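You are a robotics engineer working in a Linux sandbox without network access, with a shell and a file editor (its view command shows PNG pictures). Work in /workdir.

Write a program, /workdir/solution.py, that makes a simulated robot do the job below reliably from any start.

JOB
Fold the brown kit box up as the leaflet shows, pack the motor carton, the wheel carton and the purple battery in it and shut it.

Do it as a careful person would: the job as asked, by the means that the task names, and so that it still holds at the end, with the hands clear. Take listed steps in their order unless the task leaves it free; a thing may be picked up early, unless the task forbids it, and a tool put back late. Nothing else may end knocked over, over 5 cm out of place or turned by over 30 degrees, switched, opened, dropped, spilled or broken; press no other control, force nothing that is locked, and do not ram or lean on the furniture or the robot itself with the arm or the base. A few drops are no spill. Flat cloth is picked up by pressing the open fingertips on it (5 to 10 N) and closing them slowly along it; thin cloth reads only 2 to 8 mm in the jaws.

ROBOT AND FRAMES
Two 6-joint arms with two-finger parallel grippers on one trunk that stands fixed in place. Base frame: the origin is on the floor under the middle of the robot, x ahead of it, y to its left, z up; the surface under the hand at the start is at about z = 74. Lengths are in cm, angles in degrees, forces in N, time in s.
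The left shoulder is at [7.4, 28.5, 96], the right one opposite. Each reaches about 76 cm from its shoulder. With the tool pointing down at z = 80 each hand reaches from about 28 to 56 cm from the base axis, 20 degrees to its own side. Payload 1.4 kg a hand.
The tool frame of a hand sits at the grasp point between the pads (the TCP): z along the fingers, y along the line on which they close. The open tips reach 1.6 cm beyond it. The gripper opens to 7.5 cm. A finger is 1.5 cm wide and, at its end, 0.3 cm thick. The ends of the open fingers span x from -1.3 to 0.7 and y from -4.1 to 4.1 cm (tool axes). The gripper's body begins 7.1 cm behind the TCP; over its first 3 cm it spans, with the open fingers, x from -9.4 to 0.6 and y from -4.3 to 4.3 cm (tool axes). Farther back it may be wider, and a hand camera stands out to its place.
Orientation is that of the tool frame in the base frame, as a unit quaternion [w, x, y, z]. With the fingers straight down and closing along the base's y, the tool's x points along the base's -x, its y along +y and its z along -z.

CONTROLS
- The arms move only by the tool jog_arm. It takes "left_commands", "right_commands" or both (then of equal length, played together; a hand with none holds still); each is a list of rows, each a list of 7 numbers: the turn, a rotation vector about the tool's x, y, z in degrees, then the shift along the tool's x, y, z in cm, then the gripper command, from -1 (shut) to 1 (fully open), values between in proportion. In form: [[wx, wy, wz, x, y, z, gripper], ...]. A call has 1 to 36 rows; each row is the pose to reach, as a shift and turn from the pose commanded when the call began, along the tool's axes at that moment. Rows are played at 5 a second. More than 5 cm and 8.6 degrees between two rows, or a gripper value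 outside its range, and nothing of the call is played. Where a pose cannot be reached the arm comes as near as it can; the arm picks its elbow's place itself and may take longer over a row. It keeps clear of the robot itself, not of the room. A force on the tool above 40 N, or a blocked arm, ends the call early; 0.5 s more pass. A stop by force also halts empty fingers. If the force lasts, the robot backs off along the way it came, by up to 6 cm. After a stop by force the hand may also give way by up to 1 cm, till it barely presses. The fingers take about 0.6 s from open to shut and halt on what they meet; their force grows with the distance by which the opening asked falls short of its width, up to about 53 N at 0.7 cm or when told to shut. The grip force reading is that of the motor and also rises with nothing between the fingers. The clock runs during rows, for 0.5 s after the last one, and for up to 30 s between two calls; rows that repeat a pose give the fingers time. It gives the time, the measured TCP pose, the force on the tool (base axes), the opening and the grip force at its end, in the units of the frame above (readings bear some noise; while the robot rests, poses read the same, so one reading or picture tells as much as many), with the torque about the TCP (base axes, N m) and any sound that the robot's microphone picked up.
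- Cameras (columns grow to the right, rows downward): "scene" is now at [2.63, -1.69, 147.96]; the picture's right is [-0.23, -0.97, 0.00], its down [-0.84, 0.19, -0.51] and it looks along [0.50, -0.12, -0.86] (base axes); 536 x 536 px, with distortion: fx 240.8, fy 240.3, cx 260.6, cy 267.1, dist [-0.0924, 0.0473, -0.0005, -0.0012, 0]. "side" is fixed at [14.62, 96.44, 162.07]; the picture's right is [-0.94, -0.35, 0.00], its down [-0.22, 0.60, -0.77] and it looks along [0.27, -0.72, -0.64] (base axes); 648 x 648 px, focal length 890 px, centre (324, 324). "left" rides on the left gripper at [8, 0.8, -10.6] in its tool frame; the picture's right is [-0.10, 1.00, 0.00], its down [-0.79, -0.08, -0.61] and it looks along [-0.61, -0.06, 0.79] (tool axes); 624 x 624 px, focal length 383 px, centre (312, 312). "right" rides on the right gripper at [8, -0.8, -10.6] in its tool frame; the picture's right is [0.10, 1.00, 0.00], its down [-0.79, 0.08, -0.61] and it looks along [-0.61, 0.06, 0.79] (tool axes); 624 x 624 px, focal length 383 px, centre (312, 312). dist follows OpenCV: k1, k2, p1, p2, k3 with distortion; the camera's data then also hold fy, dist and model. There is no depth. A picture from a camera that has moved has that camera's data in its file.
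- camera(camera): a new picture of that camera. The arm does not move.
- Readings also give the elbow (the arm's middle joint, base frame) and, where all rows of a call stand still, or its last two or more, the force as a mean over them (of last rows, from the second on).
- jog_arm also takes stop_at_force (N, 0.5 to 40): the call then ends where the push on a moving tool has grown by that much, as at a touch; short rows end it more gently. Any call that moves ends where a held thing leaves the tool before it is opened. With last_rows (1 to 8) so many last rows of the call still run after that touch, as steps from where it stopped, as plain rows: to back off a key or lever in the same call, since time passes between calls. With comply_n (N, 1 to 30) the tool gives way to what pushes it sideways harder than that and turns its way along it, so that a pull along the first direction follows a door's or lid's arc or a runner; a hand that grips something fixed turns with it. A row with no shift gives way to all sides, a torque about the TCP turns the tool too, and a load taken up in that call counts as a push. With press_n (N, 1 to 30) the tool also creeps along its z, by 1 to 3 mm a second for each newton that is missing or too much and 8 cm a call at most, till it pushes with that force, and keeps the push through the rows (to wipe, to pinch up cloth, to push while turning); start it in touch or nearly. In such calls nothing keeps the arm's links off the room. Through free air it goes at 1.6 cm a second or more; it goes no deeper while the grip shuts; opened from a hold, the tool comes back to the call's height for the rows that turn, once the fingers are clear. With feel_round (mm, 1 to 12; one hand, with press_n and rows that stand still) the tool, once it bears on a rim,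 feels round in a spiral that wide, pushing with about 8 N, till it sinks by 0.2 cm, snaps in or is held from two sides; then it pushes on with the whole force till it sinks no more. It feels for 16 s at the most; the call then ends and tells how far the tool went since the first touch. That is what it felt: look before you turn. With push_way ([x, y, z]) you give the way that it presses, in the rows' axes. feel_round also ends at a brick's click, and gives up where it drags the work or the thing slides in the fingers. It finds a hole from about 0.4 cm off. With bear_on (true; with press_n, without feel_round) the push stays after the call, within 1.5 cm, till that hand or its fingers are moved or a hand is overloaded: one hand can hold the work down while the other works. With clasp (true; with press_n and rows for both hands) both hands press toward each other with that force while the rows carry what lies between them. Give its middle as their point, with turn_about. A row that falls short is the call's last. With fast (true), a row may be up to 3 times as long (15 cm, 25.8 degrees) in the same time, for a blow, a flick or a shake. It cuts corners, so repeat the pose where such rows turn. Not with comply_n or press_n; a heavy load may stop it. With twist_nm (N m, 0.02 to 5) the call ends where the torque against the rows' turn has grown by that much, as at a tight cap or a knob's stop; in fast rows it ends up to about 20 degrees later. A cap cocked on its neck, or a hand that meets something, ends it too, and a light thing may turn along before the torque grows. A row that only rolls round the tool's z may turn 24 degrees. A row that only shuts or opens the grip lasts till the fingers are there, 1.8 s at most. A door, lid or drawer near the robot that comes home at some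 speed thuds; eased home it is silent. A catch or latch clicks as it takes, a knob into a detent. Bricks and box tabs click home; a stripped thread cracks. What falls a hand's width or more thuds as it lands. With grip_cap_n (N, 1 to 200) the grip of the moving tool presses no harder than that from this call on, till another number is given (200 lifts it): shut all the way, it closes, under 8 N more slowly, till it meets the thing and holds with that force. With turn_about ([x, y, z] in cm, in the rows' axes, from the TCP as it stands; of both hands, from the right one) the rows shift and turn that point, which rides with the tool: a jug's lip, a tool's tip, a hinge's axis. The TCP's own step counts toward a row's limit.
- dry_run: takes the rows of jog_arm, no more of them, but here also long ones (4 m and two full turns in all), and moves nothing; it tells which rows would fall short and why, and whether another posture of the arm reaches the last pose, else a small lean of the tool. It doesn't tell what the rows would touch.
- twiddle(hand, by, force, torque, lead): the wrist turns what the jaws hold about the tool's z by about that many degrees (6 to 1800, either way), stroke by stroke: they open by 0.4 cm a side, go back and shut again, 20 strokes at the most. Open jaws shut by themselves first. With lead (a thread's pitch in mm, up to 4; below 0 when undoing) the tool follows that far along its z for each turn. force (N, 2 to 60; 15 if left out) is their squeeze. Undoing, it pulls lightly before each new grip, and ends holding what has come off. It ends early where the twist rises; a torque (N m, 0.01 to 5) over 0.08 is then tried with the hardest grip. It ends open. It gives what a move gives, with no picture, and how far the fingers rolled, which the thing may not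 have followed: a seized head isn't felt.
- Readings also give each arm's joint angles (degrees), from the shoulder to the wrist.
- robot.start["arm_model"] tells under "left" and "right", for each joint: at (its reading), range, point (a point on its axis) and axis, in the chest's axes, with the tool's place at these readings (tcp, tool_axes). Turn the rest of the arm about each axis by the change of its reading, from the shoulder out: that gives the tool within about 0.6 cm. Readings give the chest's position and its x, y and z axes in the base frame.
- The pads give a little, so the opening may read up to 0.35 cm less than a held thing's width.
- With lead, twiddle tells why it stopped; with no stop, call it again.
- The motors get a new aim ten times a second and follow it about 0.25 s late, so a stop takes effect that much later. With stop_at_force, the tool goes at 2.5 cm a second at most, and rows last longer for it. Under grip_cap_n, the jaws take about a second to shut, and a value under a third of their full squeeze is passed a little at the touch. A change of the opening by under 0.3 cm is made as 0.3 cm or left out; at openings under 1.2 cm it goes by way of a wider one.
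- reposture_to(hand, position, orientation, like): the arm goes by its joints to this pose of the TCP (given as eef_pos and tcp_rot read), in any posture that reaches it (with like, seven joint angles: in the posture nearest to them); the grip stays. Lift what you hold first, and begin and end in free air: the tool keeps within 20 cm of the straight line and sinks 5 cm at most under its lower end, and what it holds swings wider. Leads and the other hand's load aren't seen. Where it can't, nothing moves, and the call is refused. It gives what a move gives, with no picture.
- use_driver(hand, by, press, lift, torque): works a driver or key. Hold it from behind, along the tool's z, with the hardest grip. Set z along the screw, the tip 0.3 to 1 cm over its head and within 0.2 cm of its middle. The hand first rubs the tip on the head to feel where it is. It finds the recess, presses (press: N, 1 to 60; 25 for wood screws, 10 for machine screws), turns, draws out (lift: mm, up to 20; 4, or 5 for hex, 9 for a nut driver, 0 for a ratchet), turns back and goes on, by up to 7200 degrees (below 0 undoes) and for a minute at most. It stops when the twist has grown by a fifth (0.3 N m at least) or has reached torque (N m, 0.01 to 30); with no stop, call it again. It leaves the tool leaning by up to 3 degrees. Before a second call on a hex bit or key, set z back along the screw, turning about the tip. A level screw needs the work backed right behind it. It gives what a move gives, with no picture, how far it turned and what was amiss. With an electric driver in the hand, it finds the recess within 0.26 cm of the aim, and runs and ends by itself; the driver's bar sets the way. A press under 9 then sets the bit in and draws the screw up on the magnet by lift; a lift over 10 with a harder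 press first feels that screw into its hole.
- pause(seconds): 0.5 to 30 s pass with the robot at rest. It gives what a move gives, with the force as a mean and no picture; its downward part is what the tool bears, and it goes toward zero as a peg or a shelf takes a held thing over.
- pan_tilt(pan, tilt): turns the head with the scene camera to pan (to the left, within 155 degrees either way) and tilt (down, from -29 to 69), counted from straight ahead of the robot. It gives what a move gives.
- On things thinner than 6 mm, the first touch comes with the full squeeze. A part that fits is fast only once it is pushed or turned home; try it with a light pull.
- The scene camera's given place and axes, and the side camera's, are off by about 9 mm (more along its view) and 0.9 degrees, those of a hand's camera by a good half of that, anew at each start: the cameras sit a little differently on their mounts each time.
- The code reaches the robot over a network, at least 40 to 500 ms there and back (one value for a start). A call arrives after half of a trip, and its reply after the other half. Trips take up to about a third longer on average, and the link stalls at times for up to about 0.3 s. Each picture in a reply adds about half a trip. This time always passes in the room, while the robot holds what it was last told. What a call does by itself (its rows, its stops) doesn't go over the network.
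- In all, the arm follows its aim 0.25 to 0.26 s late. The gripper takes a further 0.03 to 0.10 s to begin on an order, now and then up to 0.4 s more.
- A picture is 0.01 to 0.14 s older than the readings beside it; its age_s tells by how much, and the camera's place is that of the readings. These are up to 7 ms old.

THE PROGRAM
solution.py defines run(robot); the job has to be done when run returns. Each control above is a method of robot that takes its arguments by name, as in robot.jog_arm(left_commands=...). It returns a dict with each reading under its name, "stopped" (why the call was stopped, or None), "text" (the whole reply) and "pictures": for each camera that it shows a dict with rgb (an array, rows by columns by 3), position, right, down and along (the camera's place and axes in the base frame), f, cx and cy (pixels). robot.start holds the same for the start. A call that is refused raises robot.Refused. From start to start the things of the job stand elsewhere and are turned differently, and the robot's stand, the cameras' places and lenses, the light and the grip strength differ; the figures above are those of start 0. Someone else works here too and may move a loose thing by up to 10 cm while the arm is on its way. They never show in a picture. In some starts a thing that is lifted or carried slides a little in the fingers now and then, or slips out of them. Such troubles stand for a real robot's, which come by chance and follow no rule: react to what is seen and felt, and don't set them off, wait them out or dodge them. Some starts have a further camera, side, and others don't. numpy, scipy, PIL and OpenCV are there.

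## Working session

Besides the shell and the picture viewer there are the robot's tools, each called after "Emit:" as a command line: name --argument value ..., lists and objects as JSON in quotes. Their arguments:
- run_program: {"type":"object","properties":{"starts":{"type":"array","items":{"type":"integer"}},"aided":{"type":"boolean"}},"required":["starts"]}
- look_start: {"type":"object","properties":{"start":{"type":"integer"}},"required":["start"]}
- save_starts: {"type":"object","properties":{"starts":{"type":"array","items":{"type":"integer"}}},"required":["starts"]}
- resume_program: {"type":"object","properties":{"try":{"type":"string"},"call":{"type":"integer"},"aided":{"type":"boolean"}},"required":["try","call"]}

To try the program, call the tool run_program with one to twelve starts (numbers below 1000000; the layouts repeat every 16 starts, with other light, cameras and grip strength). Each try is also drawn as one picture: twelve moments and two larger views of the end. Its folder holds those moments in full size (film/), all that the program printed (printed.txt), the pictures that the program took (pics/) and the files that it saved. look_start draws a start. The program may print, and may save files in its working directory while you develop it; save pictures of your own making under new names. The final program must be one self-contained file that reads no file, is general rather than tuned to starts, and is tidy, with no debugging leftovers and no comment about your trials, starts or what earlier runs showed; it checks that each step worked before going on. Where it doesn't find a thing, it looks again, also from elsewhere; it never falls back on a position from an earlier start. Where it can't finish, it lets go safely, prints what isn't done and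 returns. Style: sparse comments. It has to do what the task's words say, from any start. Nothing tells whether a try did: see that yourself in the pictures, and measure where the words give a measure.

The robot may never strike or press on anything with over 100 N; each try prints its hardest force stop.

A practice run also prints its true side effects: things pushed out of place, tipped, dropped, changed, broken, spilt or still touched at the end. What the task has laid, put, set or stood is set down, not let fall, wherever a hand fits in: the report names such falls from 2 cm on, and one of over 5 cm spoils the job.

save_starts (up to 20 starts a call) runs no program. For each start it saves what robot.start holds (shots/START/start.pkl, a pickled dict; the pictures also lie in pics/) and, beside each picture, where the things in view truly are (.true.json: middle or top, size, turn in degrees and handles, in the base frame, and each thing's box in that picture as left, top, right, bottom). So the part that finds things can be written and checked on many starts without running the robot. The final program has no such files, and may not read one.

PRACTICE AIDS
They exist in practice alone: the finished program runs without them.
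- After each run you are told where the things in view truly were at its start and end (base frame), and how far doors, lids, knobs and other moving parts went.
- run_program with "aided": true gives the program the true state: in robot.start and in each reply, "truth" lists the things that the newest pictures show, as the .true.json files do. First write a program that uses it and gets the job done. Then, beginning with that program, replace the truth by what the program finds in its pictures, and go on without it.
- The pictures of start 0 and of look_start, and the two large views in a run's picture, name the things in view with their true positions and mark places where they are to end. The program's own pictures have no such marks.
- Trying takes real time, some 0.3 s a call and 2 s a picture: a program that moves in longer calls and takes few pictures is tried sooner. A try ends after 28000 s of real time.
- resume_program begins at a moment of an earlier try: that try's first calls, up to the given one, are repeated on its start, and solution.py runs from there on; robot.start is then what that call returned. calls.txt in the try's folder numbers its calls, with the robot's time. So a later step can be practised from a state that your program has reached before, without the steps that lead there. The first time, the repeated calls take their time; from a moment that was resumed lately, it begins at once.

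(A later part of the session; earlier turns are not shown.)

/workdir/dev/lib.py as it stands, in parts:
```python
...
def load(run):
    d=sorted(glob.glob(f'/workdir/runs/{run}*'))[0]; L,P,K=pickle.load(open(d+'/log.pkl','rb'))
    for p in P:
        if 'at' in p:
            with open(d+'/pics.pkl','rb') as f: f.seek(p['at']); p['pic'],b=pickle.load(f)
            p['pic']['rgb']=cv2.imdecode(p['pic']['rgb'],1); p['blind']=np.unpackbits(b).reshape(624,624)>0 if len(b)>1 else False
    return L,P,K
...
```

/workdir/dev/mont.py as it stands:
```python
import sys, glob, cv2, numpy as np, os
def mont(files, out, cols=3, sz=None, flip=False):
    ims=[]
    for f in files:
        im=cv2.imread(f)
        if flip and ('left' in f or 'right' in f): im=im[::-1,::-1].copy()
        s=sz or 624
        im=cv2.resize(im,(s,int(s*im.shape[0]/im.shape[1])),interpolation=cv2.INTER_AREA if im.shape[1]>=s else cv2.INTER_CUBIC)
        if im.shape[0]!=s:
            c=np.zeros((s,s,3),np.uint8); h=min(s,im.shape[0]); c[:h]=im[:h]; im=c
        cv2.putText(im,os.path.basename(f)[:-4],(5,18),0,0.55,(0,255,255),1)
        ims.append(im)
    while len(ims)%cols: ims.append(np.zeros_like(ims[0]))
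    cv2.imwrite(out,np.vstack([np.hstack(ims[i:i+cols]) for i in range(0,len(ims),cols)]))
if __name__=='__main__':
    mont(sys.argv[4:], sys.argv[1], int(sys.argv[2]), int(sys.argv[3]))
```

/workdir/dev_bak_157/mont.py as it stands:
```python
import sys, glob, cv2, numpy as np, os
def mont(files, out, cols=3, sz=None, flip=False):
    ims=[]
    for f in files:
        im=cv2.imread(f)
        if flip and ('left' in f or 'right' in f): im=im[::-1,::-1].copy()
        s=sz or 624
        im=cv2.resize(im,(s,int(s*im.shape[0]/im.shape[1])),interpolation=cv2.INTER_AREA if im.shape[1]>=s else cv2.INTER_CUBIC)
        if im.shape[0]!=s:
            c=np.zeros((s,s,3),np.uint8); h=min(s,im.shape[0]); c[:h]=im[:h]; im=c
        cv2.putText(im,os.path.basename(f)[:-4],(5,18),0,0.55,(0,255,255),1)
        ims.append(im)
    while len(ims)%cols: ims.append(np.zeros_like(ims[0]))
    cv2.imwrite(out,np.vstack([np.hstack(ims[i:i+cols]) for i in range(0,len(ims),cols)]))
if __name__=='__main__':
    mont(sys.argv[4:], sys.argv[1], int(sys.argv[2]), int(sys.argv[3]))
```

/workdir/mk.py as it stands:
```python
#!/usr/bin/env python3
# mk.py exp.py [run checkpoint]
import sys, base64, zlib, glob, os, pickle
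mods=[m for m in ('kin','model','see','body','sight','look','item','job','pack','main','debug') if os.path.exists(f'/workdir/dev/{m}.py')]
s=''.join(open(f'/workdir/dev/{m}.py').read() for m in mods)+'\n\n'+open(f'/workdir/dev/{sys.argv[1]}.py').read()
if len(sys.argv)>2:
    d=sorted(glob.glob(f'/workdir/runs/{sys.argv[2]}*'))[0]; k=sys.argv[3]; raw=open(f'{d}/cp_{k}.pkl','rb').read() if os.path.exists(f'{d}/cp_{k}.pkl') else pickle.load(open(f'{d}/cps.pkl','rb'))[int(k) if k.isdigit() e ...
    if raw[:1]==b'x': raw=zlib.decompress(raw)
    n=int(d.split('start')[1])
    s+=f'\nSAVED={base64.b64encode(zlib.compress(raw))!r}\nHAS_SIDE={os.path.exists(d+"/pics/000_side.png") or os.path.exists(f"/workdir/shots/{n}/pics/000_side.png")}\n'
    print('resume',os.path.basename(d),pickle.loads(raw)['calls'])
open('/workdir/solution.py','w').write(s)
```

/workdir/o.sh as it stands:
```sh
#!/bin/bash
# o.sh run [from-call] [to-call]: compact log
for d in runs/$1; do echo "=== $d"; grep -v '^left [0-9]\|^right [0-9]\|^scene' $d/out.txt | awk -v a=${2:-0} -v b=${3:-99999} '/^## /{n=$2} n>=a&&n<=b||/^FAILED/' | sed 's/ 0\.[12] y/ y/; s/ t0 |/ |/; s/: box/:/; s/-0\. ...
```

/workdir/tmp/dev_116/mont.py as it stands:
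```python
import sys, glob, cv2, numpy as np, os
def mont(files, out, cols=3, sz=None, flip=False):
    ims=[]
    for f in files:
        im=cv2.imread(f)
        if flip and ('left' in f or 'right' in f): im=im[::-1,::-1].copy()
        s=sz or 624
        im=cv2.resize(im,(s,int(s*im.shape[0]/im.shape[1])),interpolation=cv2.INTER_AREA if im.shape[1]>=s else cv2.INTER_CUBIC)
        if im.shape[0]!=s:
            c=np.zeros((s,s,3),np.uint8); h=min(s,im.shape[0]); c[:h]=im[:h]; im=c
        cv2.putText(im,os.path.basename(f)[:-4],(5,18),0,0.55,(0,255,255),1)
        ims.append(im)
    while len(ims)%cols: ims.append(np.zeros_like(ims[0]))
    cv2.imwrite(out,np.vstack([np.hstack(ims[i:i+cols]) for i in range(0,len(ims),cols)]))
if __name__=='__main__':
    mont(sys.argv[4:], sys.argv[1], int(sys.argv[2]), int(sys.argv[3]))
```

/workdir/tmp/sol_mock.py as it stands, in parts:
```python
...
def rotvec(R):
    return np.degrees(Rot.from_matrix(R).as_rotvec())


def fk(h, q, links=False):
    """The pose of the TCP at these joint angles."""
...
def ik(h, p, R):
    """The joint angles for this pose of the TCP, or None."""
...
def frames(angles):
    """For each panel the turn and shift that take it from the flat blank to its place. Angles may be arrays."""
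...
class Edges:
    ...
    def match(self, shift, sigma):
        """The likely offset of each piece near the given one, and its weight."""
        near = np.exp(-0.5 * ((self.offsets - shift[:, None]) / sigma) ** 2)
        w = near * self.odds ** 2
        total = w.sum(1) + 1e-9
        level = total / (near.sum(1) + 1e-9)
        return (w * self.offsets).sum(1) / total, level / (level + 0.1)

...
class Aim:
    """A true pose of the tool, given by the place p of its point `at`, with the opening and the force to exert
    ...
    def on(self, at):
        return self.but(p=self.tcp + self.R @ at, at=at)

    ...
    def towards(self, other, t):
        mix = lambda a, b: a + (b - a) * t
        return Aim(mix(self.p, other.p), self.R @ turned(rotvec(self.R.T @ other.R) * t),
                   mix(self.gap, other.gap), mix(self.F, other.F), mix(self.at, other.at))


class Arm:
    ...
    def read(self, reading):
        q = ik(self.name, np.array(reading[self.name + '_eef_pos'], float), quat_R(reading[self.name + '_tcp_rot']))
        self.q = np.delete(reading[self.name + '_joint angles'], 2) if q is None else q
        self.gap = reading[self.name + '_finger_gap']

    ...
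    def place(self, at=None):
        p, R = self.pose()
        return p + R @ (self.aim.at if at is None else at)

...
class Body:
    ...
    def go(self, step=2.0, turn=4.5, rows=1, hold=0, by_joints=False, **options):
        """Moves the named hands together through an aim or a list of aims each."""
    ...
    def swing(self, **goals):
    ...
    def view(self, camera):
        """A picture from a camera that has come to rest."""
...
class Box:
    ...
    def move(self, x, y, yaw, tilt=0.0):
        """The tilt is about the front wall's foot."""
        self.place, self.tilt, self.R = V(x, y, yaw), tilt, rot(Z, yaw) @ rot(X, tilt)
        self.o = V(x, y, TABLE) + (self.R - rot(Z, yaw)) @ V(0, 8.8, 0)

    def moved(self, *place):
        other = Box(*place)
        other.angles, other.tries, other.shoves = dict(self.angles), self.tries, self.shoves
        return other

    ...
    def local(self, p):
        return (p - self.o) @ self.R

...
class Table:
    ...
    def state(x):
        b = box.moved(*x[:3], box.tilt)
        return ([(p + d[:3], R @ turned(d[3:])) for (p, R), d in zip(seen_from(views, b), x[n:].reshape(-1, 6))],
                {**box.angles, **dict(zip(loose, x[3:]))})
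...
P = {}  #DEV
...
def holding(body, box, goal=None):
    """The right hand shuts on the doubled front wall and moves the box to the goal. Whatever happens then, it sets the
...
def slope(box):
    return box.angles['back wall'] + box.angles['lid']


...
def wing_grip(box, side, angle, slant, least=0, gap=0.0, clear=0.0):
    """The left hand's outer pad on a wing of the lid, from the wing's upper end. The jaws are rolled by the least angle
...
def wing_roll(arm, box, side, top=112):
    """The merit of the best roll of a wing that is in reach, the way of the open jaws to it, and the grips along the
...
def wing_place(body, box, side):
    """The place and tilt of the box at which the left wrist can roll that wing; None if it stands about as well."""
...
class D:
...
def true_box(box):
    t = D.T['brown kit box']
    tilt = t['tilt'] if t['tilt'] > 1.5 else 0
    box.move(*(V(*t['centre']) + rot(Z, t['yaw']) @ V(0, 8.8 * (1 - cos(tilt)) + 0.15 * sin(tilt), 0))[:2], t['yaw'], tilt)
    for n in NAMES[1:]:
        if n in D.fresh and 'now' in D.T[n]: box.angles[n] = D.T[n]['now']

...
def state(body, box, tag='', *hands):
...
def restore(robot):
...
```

```bash
cd /workdir; cat s.sh | head -20; ./s.sh 158 | cut -c1-420
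```

```text
#!/usr/bin/env python3
# s.sh RUNPREFIX…: one line per run with the steps, then the unusual lines
import sys,glob,re
for pre in sys.argv[1:]:
  for d in sorted(glob.glob(f'/workdir/runs/{pre}*'),key=lambda d:(d.split('_')[0],int(d.split('start')[1]))):
    try: L=open(d+'/out.txt').read().split('\n')
    except: continue
    steps=[];odd=[]
    for l in L:
        if l.startswith('## '):
            w=l.split('[')[0].split(); steps.append((''.join(x[0] for x in w[2:]) if len(w)>3 else w[2],w[1]))
        elif '!!' in l:
            if 'left the tool' not in l and 'click' not in l: odd.append(l.strip()[:150])
        elif l.startswith('FAILED') or re.match(r'[a-z ]+: ',l): odd.append(f'({steps[-1][1] if steps else 0}) '+l[:150])
        elif 'ERR' in l: odd.append(l[:110])
    seen=set(); out=[]
    for n,c in steps:
        out.append(n+('@'+c if n in seen or n=='sl' or n=='rf' else '')); seen.add(n)
    print(d.split('/')[-1],' '.join(out))
    for o in odd: print('     ',o)
158_start112 sfs rsr bsr tow sns rsl bsl ffel ffer sf rf@209 fbe rb fwl fwr pwl pwr rb@351 ff pmc pwc ppb sl@440
158_start113 drag sfs rsr bsr sns rsl bsl ffel tow ffer sf rf@220 fbe rb fwl fwr pwl pwr rb@368 ff pmc pwc ppb sl@453
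158_start114 sfs rsr bsr tow sns rsl bsl ffel tow@168 ffer sf rf@226 fbe rb fwl fwl@314 fwr fwr@357 fwr@378 pwl pwr rb@435 ff pmc pwc pwc@503 ppb sl@533
      (293) fold wing left: the left wing was missed
      (336) fold wing right: the right wing was missed
      (357) fold wing right: the right wing was missed
      (489) pack wheel carton: the wheel carton is not in the fingers
158_start115 sfs rsr bsr sns rsl tow bsl ffel ffer sf rf@204 fbe rb fwl fwr pwl pwr rb@349 ff pmc pwc ppb ppb@436 sl@453
      (419) pack purple battery: the purple battery is not in the fingers
158_start116 drag sfs rsr bsr sns rsl bsr@125 bsl tow ffel ffer sf rf@239 fbe rb fwl fwr pwl pwr rb@382 ff pmc pwc ppb sl@465
158_start117 sfs rsr bsr tow sns rsl bsl ffel tow@179 ffer sf rf@237 fbe rb fwl fwr pwl pwr rb@381 ff mb pmc pwc ppb sl@488
158_start118 sfs bsr tow sns rsl bsl tow@137 ffel ffer sf rf@215 fbe fbe@268 rb fwl fwr pwl pwr rb@382 ff mb pmc pwc ppb sl@478
158_start119 sfs rsr bsr sns rsl bsl ffel ffer sf rf@195 fbe rb fwl fwr pwl pwr rb@336 ff pmc pwc ppb sl@424
158_start120 drag sfs rsr bsr tow sns rsl bsl tow@154 ffel tow@190 ffer sf rf@247 fbe rb fwl fwr pwl pwr rb@388 ff pmc pwc ppb sl@473
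158_start121 sfs rsr bsr sns rsl tow bsl tow@148 ffel ffer sf rf@226 fbe rb fwl fwl@312 fwr pwl pwr rb@389 ff pmc pwc ppb sl@476
      (291) fold wing left: the left wing was missed
158_start124 sfs rsr bsr sns rsl tow bsl ffel ffer sf rf@217 fbe rb fwl fwr pwl pwr rb@356 ff pmc pwc ppb sl@441
158_start125 drag sfs rsr bsr sns rsl bsl ffel ffer sf rf@204 fbe rb fwl fwr pwl pwr rb@344 ff pmc pwc pwc@410 ppb sl@441
      (397) pack wheel carton: the wheel carton is not in the fingers
```

```bash
cd /workdir && for a in "158_start114 291 400" "158_start121 289 335" "156_start100 255 345"; do ./o.sh $a | grep -v "taken\|sight" | cut -c1-250; done
```

```text
=== runs/158_start114
## 293 fold wing left
wing place left [40. 10.  0. 14. 97.  0.]
[301 730s] pinched 10: -0.6 -0.3 0 y0 t13 | BW 30 | l -10.1,21.6,12.0 e 0.2,-0.2,0.4 F 1,0,-2 g 0/22
fold wing left: the left wing was missed
[314 748s] look q 1.61 at [40.6  9.9  0.1] moved [ 0.2 -0.1  0.1] BW 32 LBE 90 RBE 91
## 314 fold wing left
wing place left [41. 10.  9. 21. 93.  0.]
[322 771s] pinched 10: -1.5 -0.4 0.3 y1 t20 | BW 34 LLW 41 | l -10.6,22.7,10.4 e -0.4,-0.1,0.1 F 2,-1,-2 g 0.2/59
[324 787s] wing: -0.9 -0.5 0.3 y-1 t20 | BW 33 LLW 112 | l -8.3,22.9,10.6 e -0.4,0.3,-0.1 F 0,-0,0 g 0.2/59 | r 0.7,-8.6,1.4 e -0.3,-0.3,0.2 F -0,-3,-9 g 0.8/59
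[336 807s] look q 1.65 at [40.7  9.7  8.9] moved [ 0.1 -0.3 -0.1] BW 34 LBE 90 LLW 66 RBE 91
## 336 fold wing right
wing place right [ 41.  10.  18.  18. 105.   0.]
[344 832s] pinched 10: -0.3 -0.6 -0.1 y-1 t15 | BW 34 | l 11.4,24.4,10.1 e 0.5,1.2,0.5 F -0,-5,-3 g 0/3
fold wing right: the right wing was missed
[357 851s] look q 1.68 at [41.   9.8 17.5] moved [ 0.3 -0.2 -0.5] BW 33 LBE 90 LLW 68 RBE 91
## 357 fold wing right
wing place right [ 41.  10.  18.  17. 107.  93.]
[365 876s] pinched 10: 0.1 -0.9 -0.1 y-2 t14 | BW 34 | l 11.4,24.4,10.0 e 0.5,1.2,0.4 F -0,-4,-2 g 0/20
fold wing right: the right wing was missed
[378 895s] look q 1.63 at [41.4  9.7 17.7] moved [ 0.5 -0.3 -0.3] BW 33 LBE 91 LLW 69 RBE 91
## 378 fold wing right
wing place right [ 41.  10.  18.  18. 107.  87.]
[386 920s] pinched 10: -0.6 -0.4 0 y-1 t16 | BW 35 | l 10.9,23.6,9.6 e 0,0.3,0.1 F 0,-1,-0 g 0.2/59
[388 938s] wing: -0.8 -0.6 -0.1 y0 t16 | BW 34 RLW 110 | l 7.8,22.5,11.1 e -0.1,0.2,-0.1 F 0,-1,-1 g 0.2/60 | r 1.1,-8.8,1.5 e 0.1,-0.5,0.3 F -0,-2,-10 g 0.9/59
[400 959s] look q 1.65 at [41.6  9.5 17.7] moved [ 0.2 -0.5 -0.3] BW 35 LBE 90 LLW 69 RBE 91 RLW 51
## 400 press wing left
[407 981s] pinned: 0.1 -0.3 y-1 | LLW 66 | l -3.5,22.5,0.3 e 0.1,-0,0 F -0,0,-15 g 7.5/0
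[408 988s] pressed: 0.1 -0.3 y-1 | LLW 170 | l -3.9,22.3,0.3 e -0.3,-0.2,0 F -0,0,-12 g 1.7/0
[418 1004s] look q 1.60 at [40.4 12.  -0.6] moved [ 0.4 -0.5 -0.6] LBE 89 LLW 93 RBE 91 RLW 51
=== runs/158_start121
## 291 fold wing left
wing place left [39.  6.  0.  8. 98.  0.]
[299 836s] pinched 10: 0.2 -0.4 -0.1 y1 t6 | BW 30 LID 6 | l -10.1,20.8,12.9 e 0.1,-0,0.3 F 1,-0,-1 g 0/1
fold wing left: the left wing was missed
[312 858s] look q 1.51 at [39.4  5.8 -0.2] moved [ 0.3 -0.2 -0.2] BW 33 LID 2 LBE 89 RBE 90
## 312 fold wing left
wing place left [39.  6. 18. 14. 96.  0.]
[320 886s] pinched 10: -0.3 0 y2 t14 | BW 34 LID 5 LLW 28 | l -10.5,22.3,11.0 e 0.1,0,0 F -2,1,1 g 0.2/60
[322 905s] wing: 0.2 0.1 y1 t14 | BW 33 LID 6 LLW 112 | l -8.2,22.4,11.7 e -0.3,0.7,-0.1 F 0,-1,-0 g 0.2/60 | r 1.5,-8.2,1.2 e 0.5,0.1,0 F 0,-3,-12 g 0.8/60
[334 929s] look q 1.47 at [39.6  5.9 17.5] moved [ 0.2 -0.1 -0.5] BW 35 LBE 92 LLW 65 RBE 93
## 334 fold wing right
wing place right [ 40.   6.  18.   1. 112. 112.]
[341 955s] pinched 10: 0.1 0.1 y0 | BW 32 LID 5 | l 10.9,22.8,10.4 e 0,0.3,-0.2 F 0,-1,-0 g 0.2/60
[343 974s] wing: 0 0.2 y0 | BW 32 LID 6 RLW 111 | l 7.8,21.6,11.8 e -0,0.3,-0.4 F -0,-1,0 g 0.2/60 | r 1.2,-8.3,1.2 e 0.2,0,0 F -0,-0,-10 g 0.8/60
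[354 996s] look q 1.50 at [39.6  5.9 17.3] moved [ 0.   0.1 -0.2] BW 34 LBE 93 LLW 64 RBE 93 RLW 52
=== runs/156_start100
## 260 fold wing left
wing place left [39.  6.  0. 12. 97.  0.]
[268 677s] pinched 10: -1.0 0.5 0 y0 t11 | WT 79 IW 101 BW 31 | l -10.2,21.5,12.2 e 0.1,-0,0.3 F 1,-0,-1 g 0/42
fold wing left: the left wing was missed
[281 695s] look q 1.53 at [38.8  6.   0.1] moved [-0.  -0.   0.1] BW 31 LBE 91 RBE 90
## 281 fold wing left
wing place left [39.  6.  0. 18. 96.  0.]
[289 718s] pinched 10: -1.0 -0.5 0 y-1 t16 | BW 27 | l -9.9,22.9,11.0 e 0.4,0.3,0.3 F -3,-0,3 g 0/42
fold wing left: the left wing was missed
[300 735s] look q 1.49 at [38.6  5.5 -0.1] moved [-0.2 -0.5 -0.1] BW 28 LBE 90 RBE 89
## 300 fold wing left
wing place left [39.  6. 18. 21. 95.  0.]
[308 758s] pinched 10: -0.9 0.6 0 y1 t22 | BW 30 LLW 26 | l -10.7,23.4,9.3 e -0.1,-0,-0.1 F -3,2,2 g 0.2/55
[310 776s] wing: -0.4 0.7 y-1 t23 | BW 30 LLW 112 | l -8.2,23.4,10.2 e -0.4,0.4,0 F 1,-1,-1 g 0.2/55 | r 1.3,-7.9,1.4 e 0.3,0.4,0.2 F 1,-4,-12 g 0.8/55
[322 797s] look q 1.47 at [38.5  6.2 18.4] moved [-0.1  0.2  0.4] BW 31 LBE 92 LLW 65 RBE 90
## 322 fold wing right
wing place right [ 39.   6.  18.   7. 110. 112.]
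[329 820s] pinched 10: -0.3 0.2 y-1 | BW 30 | l 10.8,23.4,9.0 e -0.1,-0,-0.3 F 1,0,0 g 0.2/55
[331 838s] wing: -0.5 0.3 y-0 | BW 30 RLW 111 | l 7.7,22.6,10.6 e -0.2,0.2,-0.4 F 0,-1,0 g 0.2/55 | r 1.4,-8.1,1.6 e 0.4,0.2,0.4 F -0,-0,-11 g 0.8/55
[342 858s] look q 1.56 at [38.5  6.2 18.1] moved [ 0.   0.  -0.3] BW 32 LBE 92 LLW 66 RBE 91 RLW 51
## 342 press wing left
[349 880s] pinned: 0.1 -0.3 y0 | LLW 66 | l -3.7,22.5,0.3 e -0.1,0,0 F -0,0,-15 g 7.5/0
[350 887s] pressed: 0.1 -0.3 y0 | LLW 171 | l -3.9,22.2,0.4 e -0.3,-0.3,0.1 F -0,1,-13 g 1.7/0
[360 904s] look q 1.48 at [39.4  9.7  0.1] moved [ 0.4 -0.3  0.1] LBE 88 LLW 95 RBE 89 RLW 52
```

```bash
cd /workdir && cat dev/lib.py | head -40 | cut -c1-200; grep -n "def wing_grip" -A62 dev/job.py
```

```text
import sys; sys.path.insert(0,'/workdir/dev')
import sys,pickle,json,glob,os,time
for _f in ('kin','model','see','body','sight','look','item','job'): exec(open(f'/workdir/dev/{_f}.py').read())
note_item=note_look=lambda *a: None
np.set_printoptions(suppress=True,linewidth=200,precision=2)
def draw(view,pose,angles,scores=None,edges=None,k=1):
    im=cv2.resize(view.rgb[...,::-1],None,fx=k,fy=k,interpolation=cv2.INTER_CUBIC).copy()
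    e=Edges(view,pose,angles,2); sc=e.score(np.zeros(len(e.ids)))
    for p,s in zip(e.uv,sc): cv2.circle(im,(int((p[0]+.5)*k*8-4),int((p[1]+.5)*k*8-4)),10,(0,255,0) if s>0.3 else (0,0,255) if s<-0.3 else (0,255,255),-1,cv2.LINE_AA,3)
    return im
def grid(ims,cols,sz=None,out='/workdir/tmp/a.png'):
    ims=[cv2.resize(i,(sz,sz),interpolation=cv2.INTER_AREA) if sz else i for i in ims]
    while len(ims)%cols: ims.append(ims[0]*0)
    cv2.imwrite(out,np.vstack([np.hstack(ims[i:i+cols]) for i in range(0,len(ims),cols)]))
def start(n): return pickle.load(open(f'/workdir/shots/{n}/start.pkl','rb'))
def truth(n):
    return {t['name'].replace('brown kit box ',''):t for f in glob.glob(f'/workdir/shots/{n}/pics/*.true.json') for t in json.load(open(f))['things']}
def truebox(T): t=T['brown kit box']; return Box(*t['centre'][:2],t['yaw'])
def loadpic(f):
    d=json.load(open(f.replace('.png','.json'))); d['rgb']=cv2.imread(f)[...,::-1].copy(); return d
def fill(T):
    """True angles of all panels, with parents derived from their children."""
    t=T['brown kit box']; tilt=t['tilt'] if t['tilt']>1.5 else 0
    c,s=math.cos(math.radians(tilt)),math.sin(math.radians(tilt))
    b=Box(*(V(*t['centre'])+rot(Z,t['yaw'])@V(0,8.8*(1-c)+0.15*s,0))[:2],t['yaw'],tilt); A={}
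    for n in NAMES[1:]:
        if n in T and 'now' in T[n]: A[n]=T[n]['now']
    for side,sg in (('left',-1),('right',1)):
        for e in (' front ear',' back ear'):
            if side+' side' not in A and side+e in T:
                q=b.local(V(*T[side+e]['pivot'])); a=V(*T[side+e]['axis'])@b.R; a*=np.sign(a[0]*(q[0]-sg*9.15)+a[2]*(q[2]-0.15))
                A[side+' side']=math.degrees(math.atan2(a[2],sg*a[0]))
    return b,A
def load(run):
    d=sorted(glob.glob(f'/workdir/runs/{run}*'))[0]; L,P,K=pickle.load(open(d+'/log.pkl','rb'))
    for p in P:
        if 'at' in p:
            with open(d+'/pics.pkl','rb') as f: f.seek(p['at']); p['pic'],b=pickle.load(f)
            p['pic']['rgb']=cv2.imdecode(p['pic']['rgb'],1); p['blind']=np.unpackbits(b).reshape(624,624)>0 if len(b)>1 else False
    return L,P,K
486:def wing_grip(box, side, angle, slant, least=0, gap=0.0, clear=0.0):
487-    """The left hand's outer pad on a wing of the lid, from the wing's upper end. The jaws are rolled by the least angle
488-    or more."""
489-    c, up = Crease(box, side + ' lid wing', 26, 3.95), frames(box.angles)['lid'][0] @ Y
490-    way = c.way(max(angle, least))
491-    R = tool(-up * cos(slant) - way * sin(slant), -way)
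492-    pad = V(0.6, -np.sign(R[:, 1] @ c.way(angle + 90)) * gap / 2, 1.6)
493-    return box.aim(c.o + 2.2 * c.way(angle) - clear * c.way(angle + 90), R, gap, (0, 0, 0), pad)
494-
495-
496-def wing_roll(arm, box, side, top=112):
497-    """The merit of the best roll of a wing that is in reach, the way of the open jaws to it, and the grips along the
498-    roll."""
499-    now, best, room = box.angles[side + ' lid wing'], (0, [], []), 3 + 3 * box.tries[f'fold wing {side}']
500-    for skip, slant in itertools.product((0, 15, 30, 45), (14, 4, 28, 40, -6)):
501-        first = now + skip
502-        around = wing_grip(box, side, now, slant, first, 6, 3 * cos(skip))
503-        approach = [around.shifted(-4.5 * around.R[:, 2]), around]
504-        if top - skip / 4 > best[0] + 2 and all(arm.free(aim, room) for aim in approach):
505-            angles = np.linspace(first, top, 10)
506-            grips = list(itertools.takewhile(lambda grip: arm.free(grip, 5),
507-                                             (wing_grip(box, side, a, slant) for a in angles)))
508-            if grips and angles[len(grips) - 1] - skip / 4 > best[0]:
509-                approach += [wing_grip(box, side, a, slant, first, 3) for a in np.linspace(now, first, 3)]
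510-                best = angles[len(grips) - 1] - skip / 4, approach, grips
511-    return best
512-
513-
514-def wing_place(body, box, side):
515-    """The place and tilt of the box at which the left wrist can roll that wing; None if it stands about as well."""
516-    table = body.table
517-    merit = lambda b: wing_roll(body.arm['left'], b, side)[0] - abs(b.place - box.place) @ (0.5, 0.2, 0.25) - b.tilt / 4
518-    places = [box.moved(*p, max(steep - slope(box), 0))
519-              for *p, steep in itertools.product((*range(35, 44, 3), box.place[0]), (6, 10), (0, 9, 18), (38, 50))]
520-    places = [b for b in places if table.gap(b.place, (-10, -10), (10, 10)) > 0
521-              and b.place[0] > table.edge + 9 and b.outline()[:, 0].min() > STAND[0] + 1.5]
522-    if not places:
523-        raise Trouble('there is no room to turn the box')
524-    best = max(places, key=merit)
525-    print('wing place', side, V(*best.place, best.tilt, merit(best), merit(box)).round())  #DEV
526-    return V(*best.place, best.tilt) if merit(best) > merit(box) + 3 else None
527-
528-
529-def fold_wing(body, box, side):
530-    """Shuts the left hand on a wing and rolls the wrist."""
531-    with holding(body, box, wing_place(body, box, side)):
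532-        _, approach, grips = wing_roll(body.arm['left'], box, side)
533-        if not grips:
534-            raise Trouble(f'the {side} wing is out of reach')
535-        body.swing(left=approach[0])
536-        body.go(left=approach[1:], step=1.2)
537-        body.go(left=grips[0], hold=3, grip_cap_n=50)
538-        body.go(left=grips[0], grip_cap_n=200)
539-        state(body, box, f'pinched {len(grips)}', 'left')  #DEV
540-        if not pinching(body, 'left'):
541-            raise Trouble(f'the {side} wing was missed')
542-        body.go(left=grips, right=box_grip(box).but(F=-10 * Z), hold=2)
543-        set_crease(body, 10)
544-        state(body, box, 'wing', *HANDS)  #DEV
545-        body.go(left=grips[::-1][:6])
546-        let_go(body, 'left', 4)
547-    box.angles[side + ' lid wing'] = 56
548-
```

```bash
cd /workdir && cat > tmp/wstat.py <<'EOF'
import sys,glob,re,pickle,zlib,base64,os
os.chdir('/workdir/tmp')
src=''.join(open(f'/workdir/dev/{m}.py').read() for m in 'kin model see body sight look item job pack main debug'.split())
exec(src); import builtins; pr=builtins.print
for d in sorted(sum((glob.glob(f'/workdir/runs/{p}*') for p in sys.argv[1:]),[])):
    L=open(d+'/out.txt').read().split('\n'); cps=pickle.load(open(d+'/cps.pkl','rb')); side=None
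    for l in L:
        if l.startswith('## '): side=l.split()[-1] if 'fold wing' in l else None
        m=re.match(r'\[(\d+) \d+s\] pinched \d+: box (.*?) \|(.*)\| l (\S+) e (\S+) F (\S+) g (\S+)/',l)
        if m and side:
            SAVED=base64.b64encode(cps[int(m[1])]); body,box=restore(None)
            _,ap,gr=wing_roll(body.arm['left'],box,side)
            now=box.angles[side+' lid wing']
            k=min(itertools.product((0,15,30,45),(14,4,28,40,-6)),key=lambda k:np.linalg.norm(rotvec(wing_grip(box,side,now+k[0],k[1]).R.T@gr[0].R)))
            t=D.T['brown kit box']; tb=box.moved(*box.place,box.tilt); D.fresh=['back wall','lid']; true_box(tb); tb.move(*(tb.place+D.gauge),tb.tilt)
            R,o=frames(tb.angles)['lid']; q=(tb.local(body.arm['left'].place())-o)@R
            R,o=frames(box.angles)['lid']; q0=(box.local(gr[0].p)-o)@R
            pr(d[-12:],side[0],'MISS' if float(m[7])<0.1 else 'ok  ',k,'yaw %.0f tilt %.0f now %.0f'%(box.place[2],box.tilt,now),'tip',q.round(1),'aim',q0.round(1),'dslope %.0f'%(slope(tb)+tb.tilt-slope(box)-box.tilt),re.findall(side[0].upper()+r'LW \S+',m[3]),'F',m[6])
EOF
python3 tmp/wstat.py 156 158 | sort -k2,2 -k4,5 | cut -c1-170
```

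```text
156_start103 l ok   (15, 40) yaw 18 tilt 13 now 2 tip [-10.   25.5   0.5] aim [-10.8  26.    0.8] dslope 1 ['LLW 15'] F 1,0,-0
156_start104 l ok   (15, 40) yaw 18 tilt 13 now -1 tip [-9.9 26.1 -0. ] aim [-10.8  26.    0.7] dslope 1 ['LLW 12'] F -1,0,1
156_start107 l ok   (15, 40) yaw 18 tilt 13 now 2 tip [-10.1  25.8   0.6] aim [-10.8  26.    0.8] dslope 1 ['LLW 15'] F -7,4,4
158_start112 l ok   (15, 40) yaw 18 tilt 13 now 1 tip [-8.7 25.9  0.5] aim [-10.8  26.    0.7] dslope -1 ['LLW 11'] F 5,-3,-3
158_start115 l ok   (15, 40) yaw 18 tilt 13 now 1 tip [-9.2 26.   0.3] aim [-10.8  26.    0.7] dslope 1 ['LLW 11'] F -5,3,3
156_start100 l ok   (30, 40) yaw 18 tilt 21 now -1 tip [-9.5 25.6  0.7] aim [-10.6  26.    1.2] dslope 2 ['LLW 26'] F -3,2,2
156_start102 l ok   (30, 40) yaw 18 tilt 12 now -4 tip [-10.   25.6   1. ] aim [-10.7  26.    1.1] dslope 1 ['LLW 23'] F 1,-0,-0
158_start118 l ok   (30, 40) yaw 18 tilt 13 now -4 tip [-9.8 25.6  0.9] aim [-10.7  26.    1.1] dslope 1 ['LLW 23'] F 5,-2,-4
158_start120 l ok   (30, 40) yaw 18 tilt 12 now -3 tip [-9.6 26.4  0.7] aim [-10.7  26.    1.1] dslope 2 ['LLW 24'] F 5,-2,-4
158_start121 l ok   (30, 40) yaw 18 tilt 14 now 1 tip [-9.6 26.4  0.6] aim [-10.6  26.    1.3] dslope 2 ['LLW 28'] F -2,1,1
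158_start125 l ok   (30, 40) yaw 18 tilt 11 now 1 tip [-9.9 25.8  1.1] aim [-10.6  26.    1.3] dslope 2 ['LLW 28'] F 2,-0,-2
158_start114 l ok   (45, 28) yaw 9 tilt 21 now -1 tip [-8.7 26.5  0.8] aim [-10.3  26.    1.7] dslope 2 ['LLW 41'] F 2,-1,-2
156_start101 l ok   (45, 40) yaw 9 tilt 3 now -4 tip [-9.6 25.4  0.6] aim [-10.4  26.    1.6] dslope 3 ['LLW 38'] F 0,1,0
156_start105 l ok   (45, 40) yaw 0 tilt 10 now 1 tip [-9.7 25.7  0.9] aim [-10.2  26.    1.7] dslope 3 ['LLW 43'] F 3,1,-4
156_start106 l ok   (45, 40) yaw 0 tilt 14 now -0 tip [-9.7 25.6  0.8] aim [-10.3  26.    1.7] dslope 2 ['LLW 42'] F -1,1,2
156_start108 l ok   (45, 40) yaw 0 tilt 13 now 1 tip [-9.6 26.4  1.2] aim [-10.2  26.    1.7] dslope 2 ['LLW 43'] F 3,0,-4
156_start109 l ok   (45, 40) yaw 0 tilt 8 now 2 tip [-9.5 25.5  1. ] aim [-10.2  26.    1.7] dslope 2 ['LLW 43'] F 1,1,-1
156_start110 l ok   (45, 40) yaw 9 tilt 1 now -2 tip [-9.9 25.3  0.9] aim [-10.3  26.    1.6] dslope 2 ['LLW 40'] F 0,1,-0
158_start113 l ok   (45, 40) yaw 0 tilt 14 now -2 tip [-9.2 25.7  0.5] aim [-10.3  26.    1.6] dslope 2 ['LLW 40'] F 2,0,-1
158_start116 l ok   (45, 40) yaw 0 tilt 12 now -1 tip [-9.5 26.5  1. ] aim [-10.3  26.    1.7] dslope 2 ['LLW 42'] F -1,1,2
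158_start117 l ok   (45, 40) yaw 9 tilt 3 now -5 tip [-10.   25.1   0.8] aim [-10.4  26.    1.6] dslope 3 ['LLW 37'] F -0,1,1
158_start119 l ok   (45, 40) yaw 0 tilt 10 now -1 tip [-9.2 25.7  1.1] aim [-10.3  26.    1.7] dslope 1 ['LLW 40'] F 2,1,-2
158_start124 l ok   (45, 40) yaw 0 tilt 12 now -0 tip [-9.3 25.7  0.9] aim [-10.3  26.    1.7] dslope 2 ['LLW 42'] F 3,0,-3
156_start100 l MISS (45, 40) yaw 0 tilt 12 now -1 tip [-9.2 25.7  4.3] aim [-10.3  26.    1.7] dslope -6 [] F 1,-0,-1
156_start100 l MISS (45, 40) yaw 0 tilt 18 now 1 tip [-9.2 26.7  3.9] aim [-10.2  26.    1.7] dslope -6 [] F -3,-0,3
156_start108 l MISS (45, 40) yaw 0 tilt 12 now 1 tip [-11.7  27.    1.6] aim [-10.2  26.    1.7] dslope -0 [] F 3,-0,-2
158_start114 l MISS (45, 40) yaw 0 tilt 14 now 2 tip [-9.3 26.1  4.4] aim [-10.2  26.    1.7] dslope -7 [] F 1,0,-2
158_start121 l MISS (45, 40) yaw 0 tilt 8 now 1 tip [-10.   26.7   4.7] aim [-10.2  26.    1.7] dslope -8 [] F 1,-0,-1
158_start114 r ok   (0, -6) yaw 18 tilt 18 now 1 tip [11.3 27.  -0.1] aim [10.9 26.   0.2] dslope 1 [] F 0,-1,-0
156_start100 r ok   (0, 4) yaw 18 tilt 0 now 2 tip [10.6 25.9  0.1] aim [10.9 26.   0.2] dslope 0 [] F 1,0,0
156_start101 r ok   (0, 4) yaw 18 tilt 5 now 2 tip [10.7 25.8  0.2] aim [10.9 26.   0.2] dslope 0 [] F 0,-0,0
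156_start102 r ok   (0, 4) yaw 18 tilt 0 now 0 tip [10.5 25.9 -0.1] aim [10.9 26.   0.2] dslope 0 [] F 0,0,1
156_start103 r ok   (0, 4) yaw 19 tilt 0 now 1 tip [11.  25.9  0.1] aim [10.9 26.   0.2] dslope 0 [] F -0,-0,0
156_start104 r ok   (0, 4) yaw 18 tilt 0 now 1 tip [11.4 25.9  0.2] aim [10.9 26.   0.2] dslope 0 [] F 0,1,1
156_start105 r ok   (0, 4) yaw 18 tilt 0 now -1 tip [10.3 26.1  0.1] aim [10.9 26.   0.1] dslope 0 [] F 0,1,1
156_start106 r ok   (0, 4) yaw 18 tilt 3 now 0 tip [10.2 27.3  0.6] aim [10.9 26.   0.2] dslope -1 [] F -0,-1,-1
156_start107 r ok   (0, 4) yaw 18 tilt 0 now 0 tip [11.2 25.8 -0.1] aim [10.9 26.   0.2] dslope 0 [] F 0,0,1
156_start108 r ok   (0, 4) yaw 18 tilt 0 now 1 tip [10.6 26.2  0. ] aim [10.9 26.   0.2] dslope 0 [] F 0,1,1
156_start109 r ok   (0, 4) yaw 18 tilt 0 now -1 tip [10.2 26.  -0. ] aim [10.9 26.   0.1] dslope -0 [] F 1,0,1
156_start110 r ok   (0, 4) yaw 18 tilt 3 now 1 tip [10.5 26.7  0. ] aim [10.9 26.   0.2] dslope 0 [] F 0,-0,0
158_start112 r ok   (0, 4) yaw 18 tilt 4 now -0 tip [10.5 25.3 -0.2] aim [10.9 26.   0.1] dslope 0 [] F 1,1,1
158_start113 r ok   (0, 4) yaw 18 tilt 4 now 1 tip [10.6 27.   0.1] aim [10.9 26.   0.2] dslope 0 [] F 0,0,0
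158_start115 r ok   (0, 4) yaw 19 tilt 0 now 1 tip [10.6 25.7  0.1] aim [10.9 26.   0.2] dslope 0 [] F 0,1,1
158_start116 r ok   (0, 4) yaw 18 tilt 1 now 0 tip [10.9 26.3  0.2] aim [10.9 26.   0.2] dslope -0 [] F 0,1,1
158_start117 r ok   (0, 4) yaw 18 tilt 5 now 0 tip [10.3 26.2 -0.1] aim [10.9 26.   0.2] dslope 1 [] F -0,-0,0
158_start118 r ok   (0, 4) yaw 19 tilt 0 now 0 tip [11.1 25.7 -0.3] aim [10.9 26.   0.2] dslope 1 [] F 0,-1,0
158_start119 r ok   (0, 4) yaw 18 tilt 0 now 0 tip [10.9 26.2 -0.1] aim [10.9 26.   0.2] dslope 0 [] F 0,0,0
158_start120 r ok   (0, 4) yaw 18 tilt 0 now 0 tip [11.3 25.9  0. ] aim [10.9 26.   0.2] dslope 1 [] F -0,0,1
158_start121 r ok   (0, 4) yaw 17 tilt 0 now 1 tip [10.9 26.   0.1] aim [10.9 26.   0.2] dslope 0 [] F 0,-1,-0
158_start124 r ok   (0, 4) yaw 18 tilt 0 now -1 tip [11.1 26.   0.2] aim [10.9 26.   0.1] dslope 0 [] F 0,1,1
158_start125 r ok   (0, 4) yaw 18 tilt 0 now 0 tip [10.6 25.7  0.1] aim [10.9 26.   0.2] dslope -0 [] F 0,1,1
158_start114 r MISS (0, -6) yaw 18 tilt 17 now 1 tip [10.8 28.5  0.3] aim [10.9 26.   0.2] dslope -1 [] F -0,-4,-2
158_start114 r MISS (0, -6) yaw 18 tilt 18 now 1 tip [11.4 28.2  0.3] aim [10.9 26.   0.2] dslope 0 [] F -0,-5,-3
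```

```bash
cd /workdir && cat > dev/e75.py <<'EOF'
P.update(aided=1)
def exp(body, box):
    side = 'right'; box.tries['fold wing right'] += 1
    with holding(body, box, wing_place(body, box, side)):
        _, approach, grips = wing_roll(body.arm['left'], box, side)
        body.swing(left=approach[0]); state(body, box, 'a0', 'left')
        for k, a in enumerate([approach[0].towards(approach[1], 0.5)] + approach[1:3]):
            body.go(left=a, step=1.2); state(body, box, f'a{k+1}', 'left')
            if k == 1: body.view('left'); body.view('scene'); body.view('side') if D.side else 0
        body.go(left=approach[0])
EOF
./mk.py e75 158_start114 336
```

```text
resume 158_start114 336
```

Emit:
resume_program --try "158_start114" --call 336 --aided true

```text
start 114: the program ran to its end; ended at 833 s after 14 calls; force stops 0; side effects: none; picture: runs/159_start114/film.png
truly, at the start (base frame, cm): brown kit box middle [49.2, 17.0, 74.1], turned 1.0 degrees; motor carton middle [49.7, -8.0, 75.9], turned 0.0 degrees; brown kit box inside top [49.2, 17.2, 74.3], turned 1.0 degrees; wheel carton middle [49.5, -15.5, 75.6], turned 0.0 degrees; purple battery middle [49.3, -23.0, 75.2], turned -5.0 degrees; brown kit box left side middle [37.7, 16.8, 74.1], turned to 0.0 degrees (shut 90.0, open 0.0); brown kit box left front ear middle [37.9, 5.5, 74.1], turned to -0.0 degrees (shut 90.0, open 0.0); brown kit box left back ear middle [37.4, 27.8, 74.1], turned to 0.0 degrees (shut 90.0, open 0.0); brown kit box front wall middle [49.5, 6.0, 74.1], turned to -0.0 degrees (shut 90.0, open 0.0); brown kit box wall top middle [49.5, 3.2, 74.1], turned to -0.0 degrees (shut 90.0, open 0.0); brown kit box inner wall middle [49.6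, 0.5, 74.1], turned to 0.0 degrees (shut 90.0, open 0.0); brown kit box back wall middle [49.0, 28.1, 74.1], turned to -0.0 degrees (shut 90.0, open 0.0); blue parts tray middle [49.5, -15.5, 74.6], turned -2.0 degrees; brown kit box left lid wing middle [38.2, 38.7, 74.1], turned to 0.0 degrees (shut 90.0, open 0.0); brown kit box right side middle [60.8, 17.3, 74.1], turned to 0.0 degrees (shut 90.0, open 0.0); brown kit box right front ear middle [61.0, 6.1, 74.1], turned to -0.0 degrees (shut 90.0, open 0.0)
truly, at the end (base frame, cm): brown kit box middle [41.1, 8.2, 74.1], turned 15.0 degrees; motor carton middle [50.4, -8.0, 75.9], turned -1.0 degrees; brown kit box inside top [41.0, 8.4, 74.3], turned 15.0 degrees; wheel carton middle [49.9, -15.5, 75.6], turned -1.0 degrees; purple battery middle [49.5, -23.0, 75.2], turned -7.0 degrees; brown kit box wall top middle [43.3, 0.1, 79.0], turned to 82.5 degrees (shut 90.0, open 0.0); brown kit box inner wall middle [43.2, 0.5, 76.7], turned to 96.5 degrees (shut 90.0, open 0.0); brown kit box front wall middle [43.4, -0.2, 76.6], turned to 89.4 degrees (shut 90.0, open 0.0); brown kit box left front ear middle [37.3, -1.5, 76.6], turned to 89.6 degrees (shut 90.0, open 0.0); brown kit box right front ear middle [49.3, 1.8, 76.6], turned to 89.6 degrees (shut 90.0, open 0.0); brown kit box left side middle [32.2, 5.8, 76.6], turned to 89.8 degrees (shut 90.0, open 0.0); brown kit box right side middle [49.9, 10.6, 76.6], turned to 89.8 degrees (shut 90.0, open 0.0); brown kit box lid flap middle [33.7, 35.1, 86.9], turned to 1.2 degrees (shut 90.0, open 0.0); brown kit box right lid wing middle [46.0, 30.0, 81.5], turned to 0.1 degrees (shut 90.0, open 0.0); brown kit box left back ear middle [32.6, 14.5, 76.6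], turned to 89.6 degrees (shut 90.0, open 0.0); brown kit box right back ear middle [45.1, 17.9, 76.6], turned to 91.3 degrees (shut 90.0, open 0.0)
truly, parts that move: brown kit box left side turns from 90 (shut) to 0 (open) degrees: 0 at the start, 0 to 150.1 on the way, 89.8 at the end; brown kit box left front ear turns from 90 (shut) to 0 (open) degrees: -0 at the start, -36.4 to 166.8 on the way, 89.6 at the end; brown kit box left back ear turns from 90 (shut) to 0 (open) degrees: 0 at the start, -36.9 to 169.2 on the way, 89.6 at the end; brown kit box front wall turns from 90 (shut) to 0 (open) degrees: -0 at the start, -0.1 to 90.6 on the way, 89.4 at the end; brown kit box wall top turns from 90 (shut) to 0 (open) degrees: -0 at the start, -0 to 97.6 on the way, 82.5 at the end; brown kit box inner wall turns from 90 (shut) to 0 (open) degrees: 0 at the start, 0 to 108.8 on the way, 96.5 at the end; brown kit box back wall turns from 90 (shut) to 0 (open) degrees: -0 at the start, -0 to 33.1 on the way, 33 at the end; brown kit box left lid wing turns from 90 (shut) to 0 (open) degrees: 0 at the start, 0 to 112.2 on the way, 65.9 at the end
```

```bash
cd /workdir && ./o.sh 159_start114 | cut -c1-200; ls runs/159_start114/pics; python3 dev/mont.py tmp/m.png 3 600 $(ls runs/159_start114/pics/*.png | tail -3)
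```

```text
=== runs/159_start114
wing place right [ 41.  10.  18.  18. 105.   0.]
[339 816s] taken: -0.4 -0.1 y-0 | BW 32 LLW 66 | r 1.1,-8.5,1.1 e 0.1,-0.2,-0.1 F -0,0,-3 g 0.8/59
[341 823s] a0: -0.5 -0.5 y-1 t16 | BW 26 | l 10.7,28.8,9.3 e 0.2,0.2,-0.1 F 0,-1,-0 g 6.0/0
[342 824s] a1: -0.5 -0.4 0 y0 t16 | BW 26 | l 10.7,26.7,8.3 e 0,-0,0.1 F 1,0,0 g 6.0/0
[343 825s] a2: -0.5 -0.4 0 y0 t17 | BW 26 | l 10.8,24.8,7.1 e -0.2,-0,0.1 F 0,-0,-0 g 6.0/0
[347 827s] a3: -0.5 -0.4 0 y0 t17 | BW 32 | l 11.1,23.2,9.2 e 0.2,-0,-0.4 F -0,-0,-0 g 3.0/0
peak MB 115 cpu 3
382_right.json
382_right.png
390_left.json
390_left.png
391_scene.json
391_scene.png
392_side.json
392_side.png
```

View /workdir/tmp/m.png

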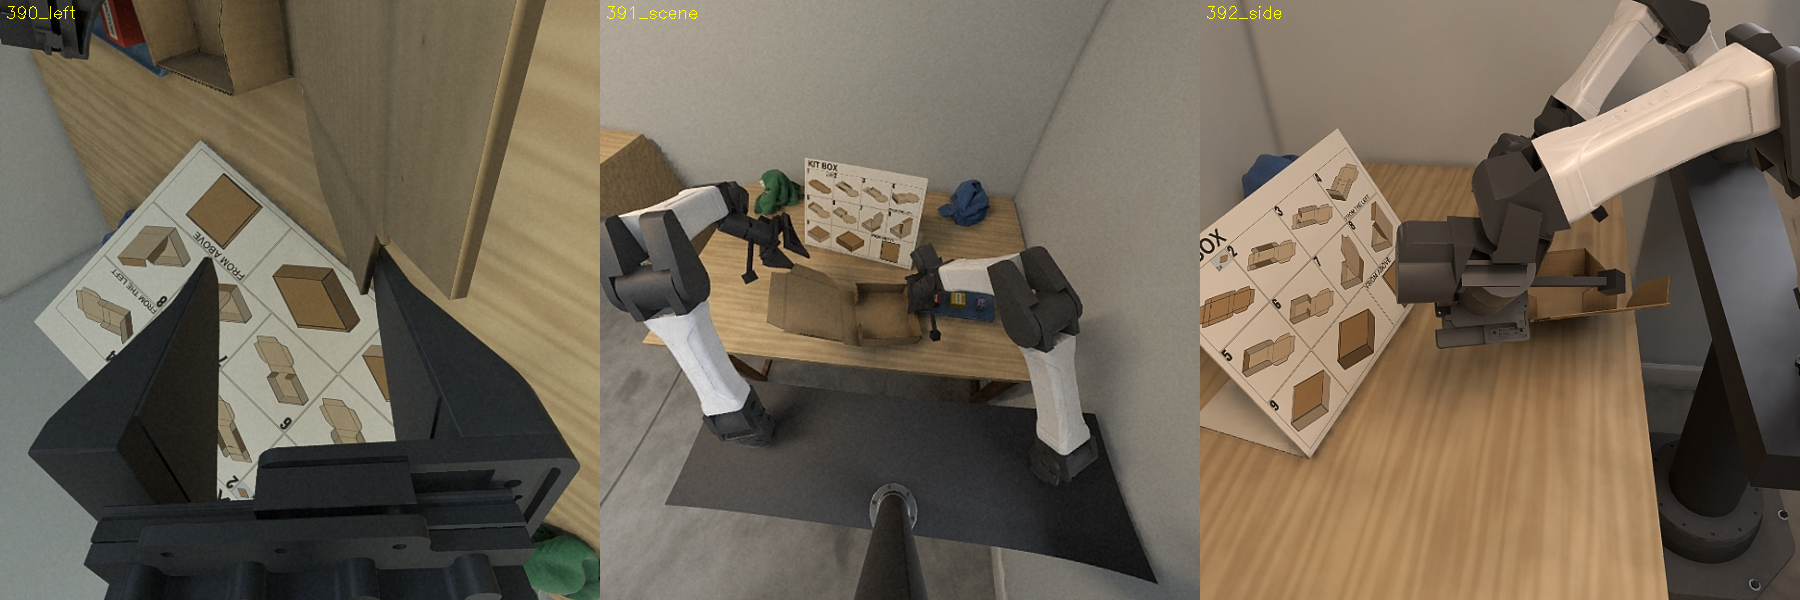

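```bash
cd /workdir && cat > dev/e75.py <<'EOF'
P.update(aided=1)
def exp(body, box):
    side = 'right'; box.tries['fold wing right'] += 1
    state(body, box, 'before', 'left')
    with holding(body, box, wing_place(body, box, side)):
        state(body, box, 'slid', 'left')
        _, approach, grips = wing_roll(body.arm['left'], box, side)
        a, b = body.arm['left'].aim, approach[0]
        q0, q1 = ik('left', a.tcp, a.R), ik('left', b.tcp, b.R)
        for t in (0.25, 0.5, 0.75, 1):
            body.swing(left=Aim(*fk('left', q0 + (q1 - q0) * t), b.gap, at=np.zeros(3)).on(b.at)); state(body, box, f'swing {t}', 'left')
EOF
./mk.py e75 158_start114 336
```

```text
resume 158_start114 336
```

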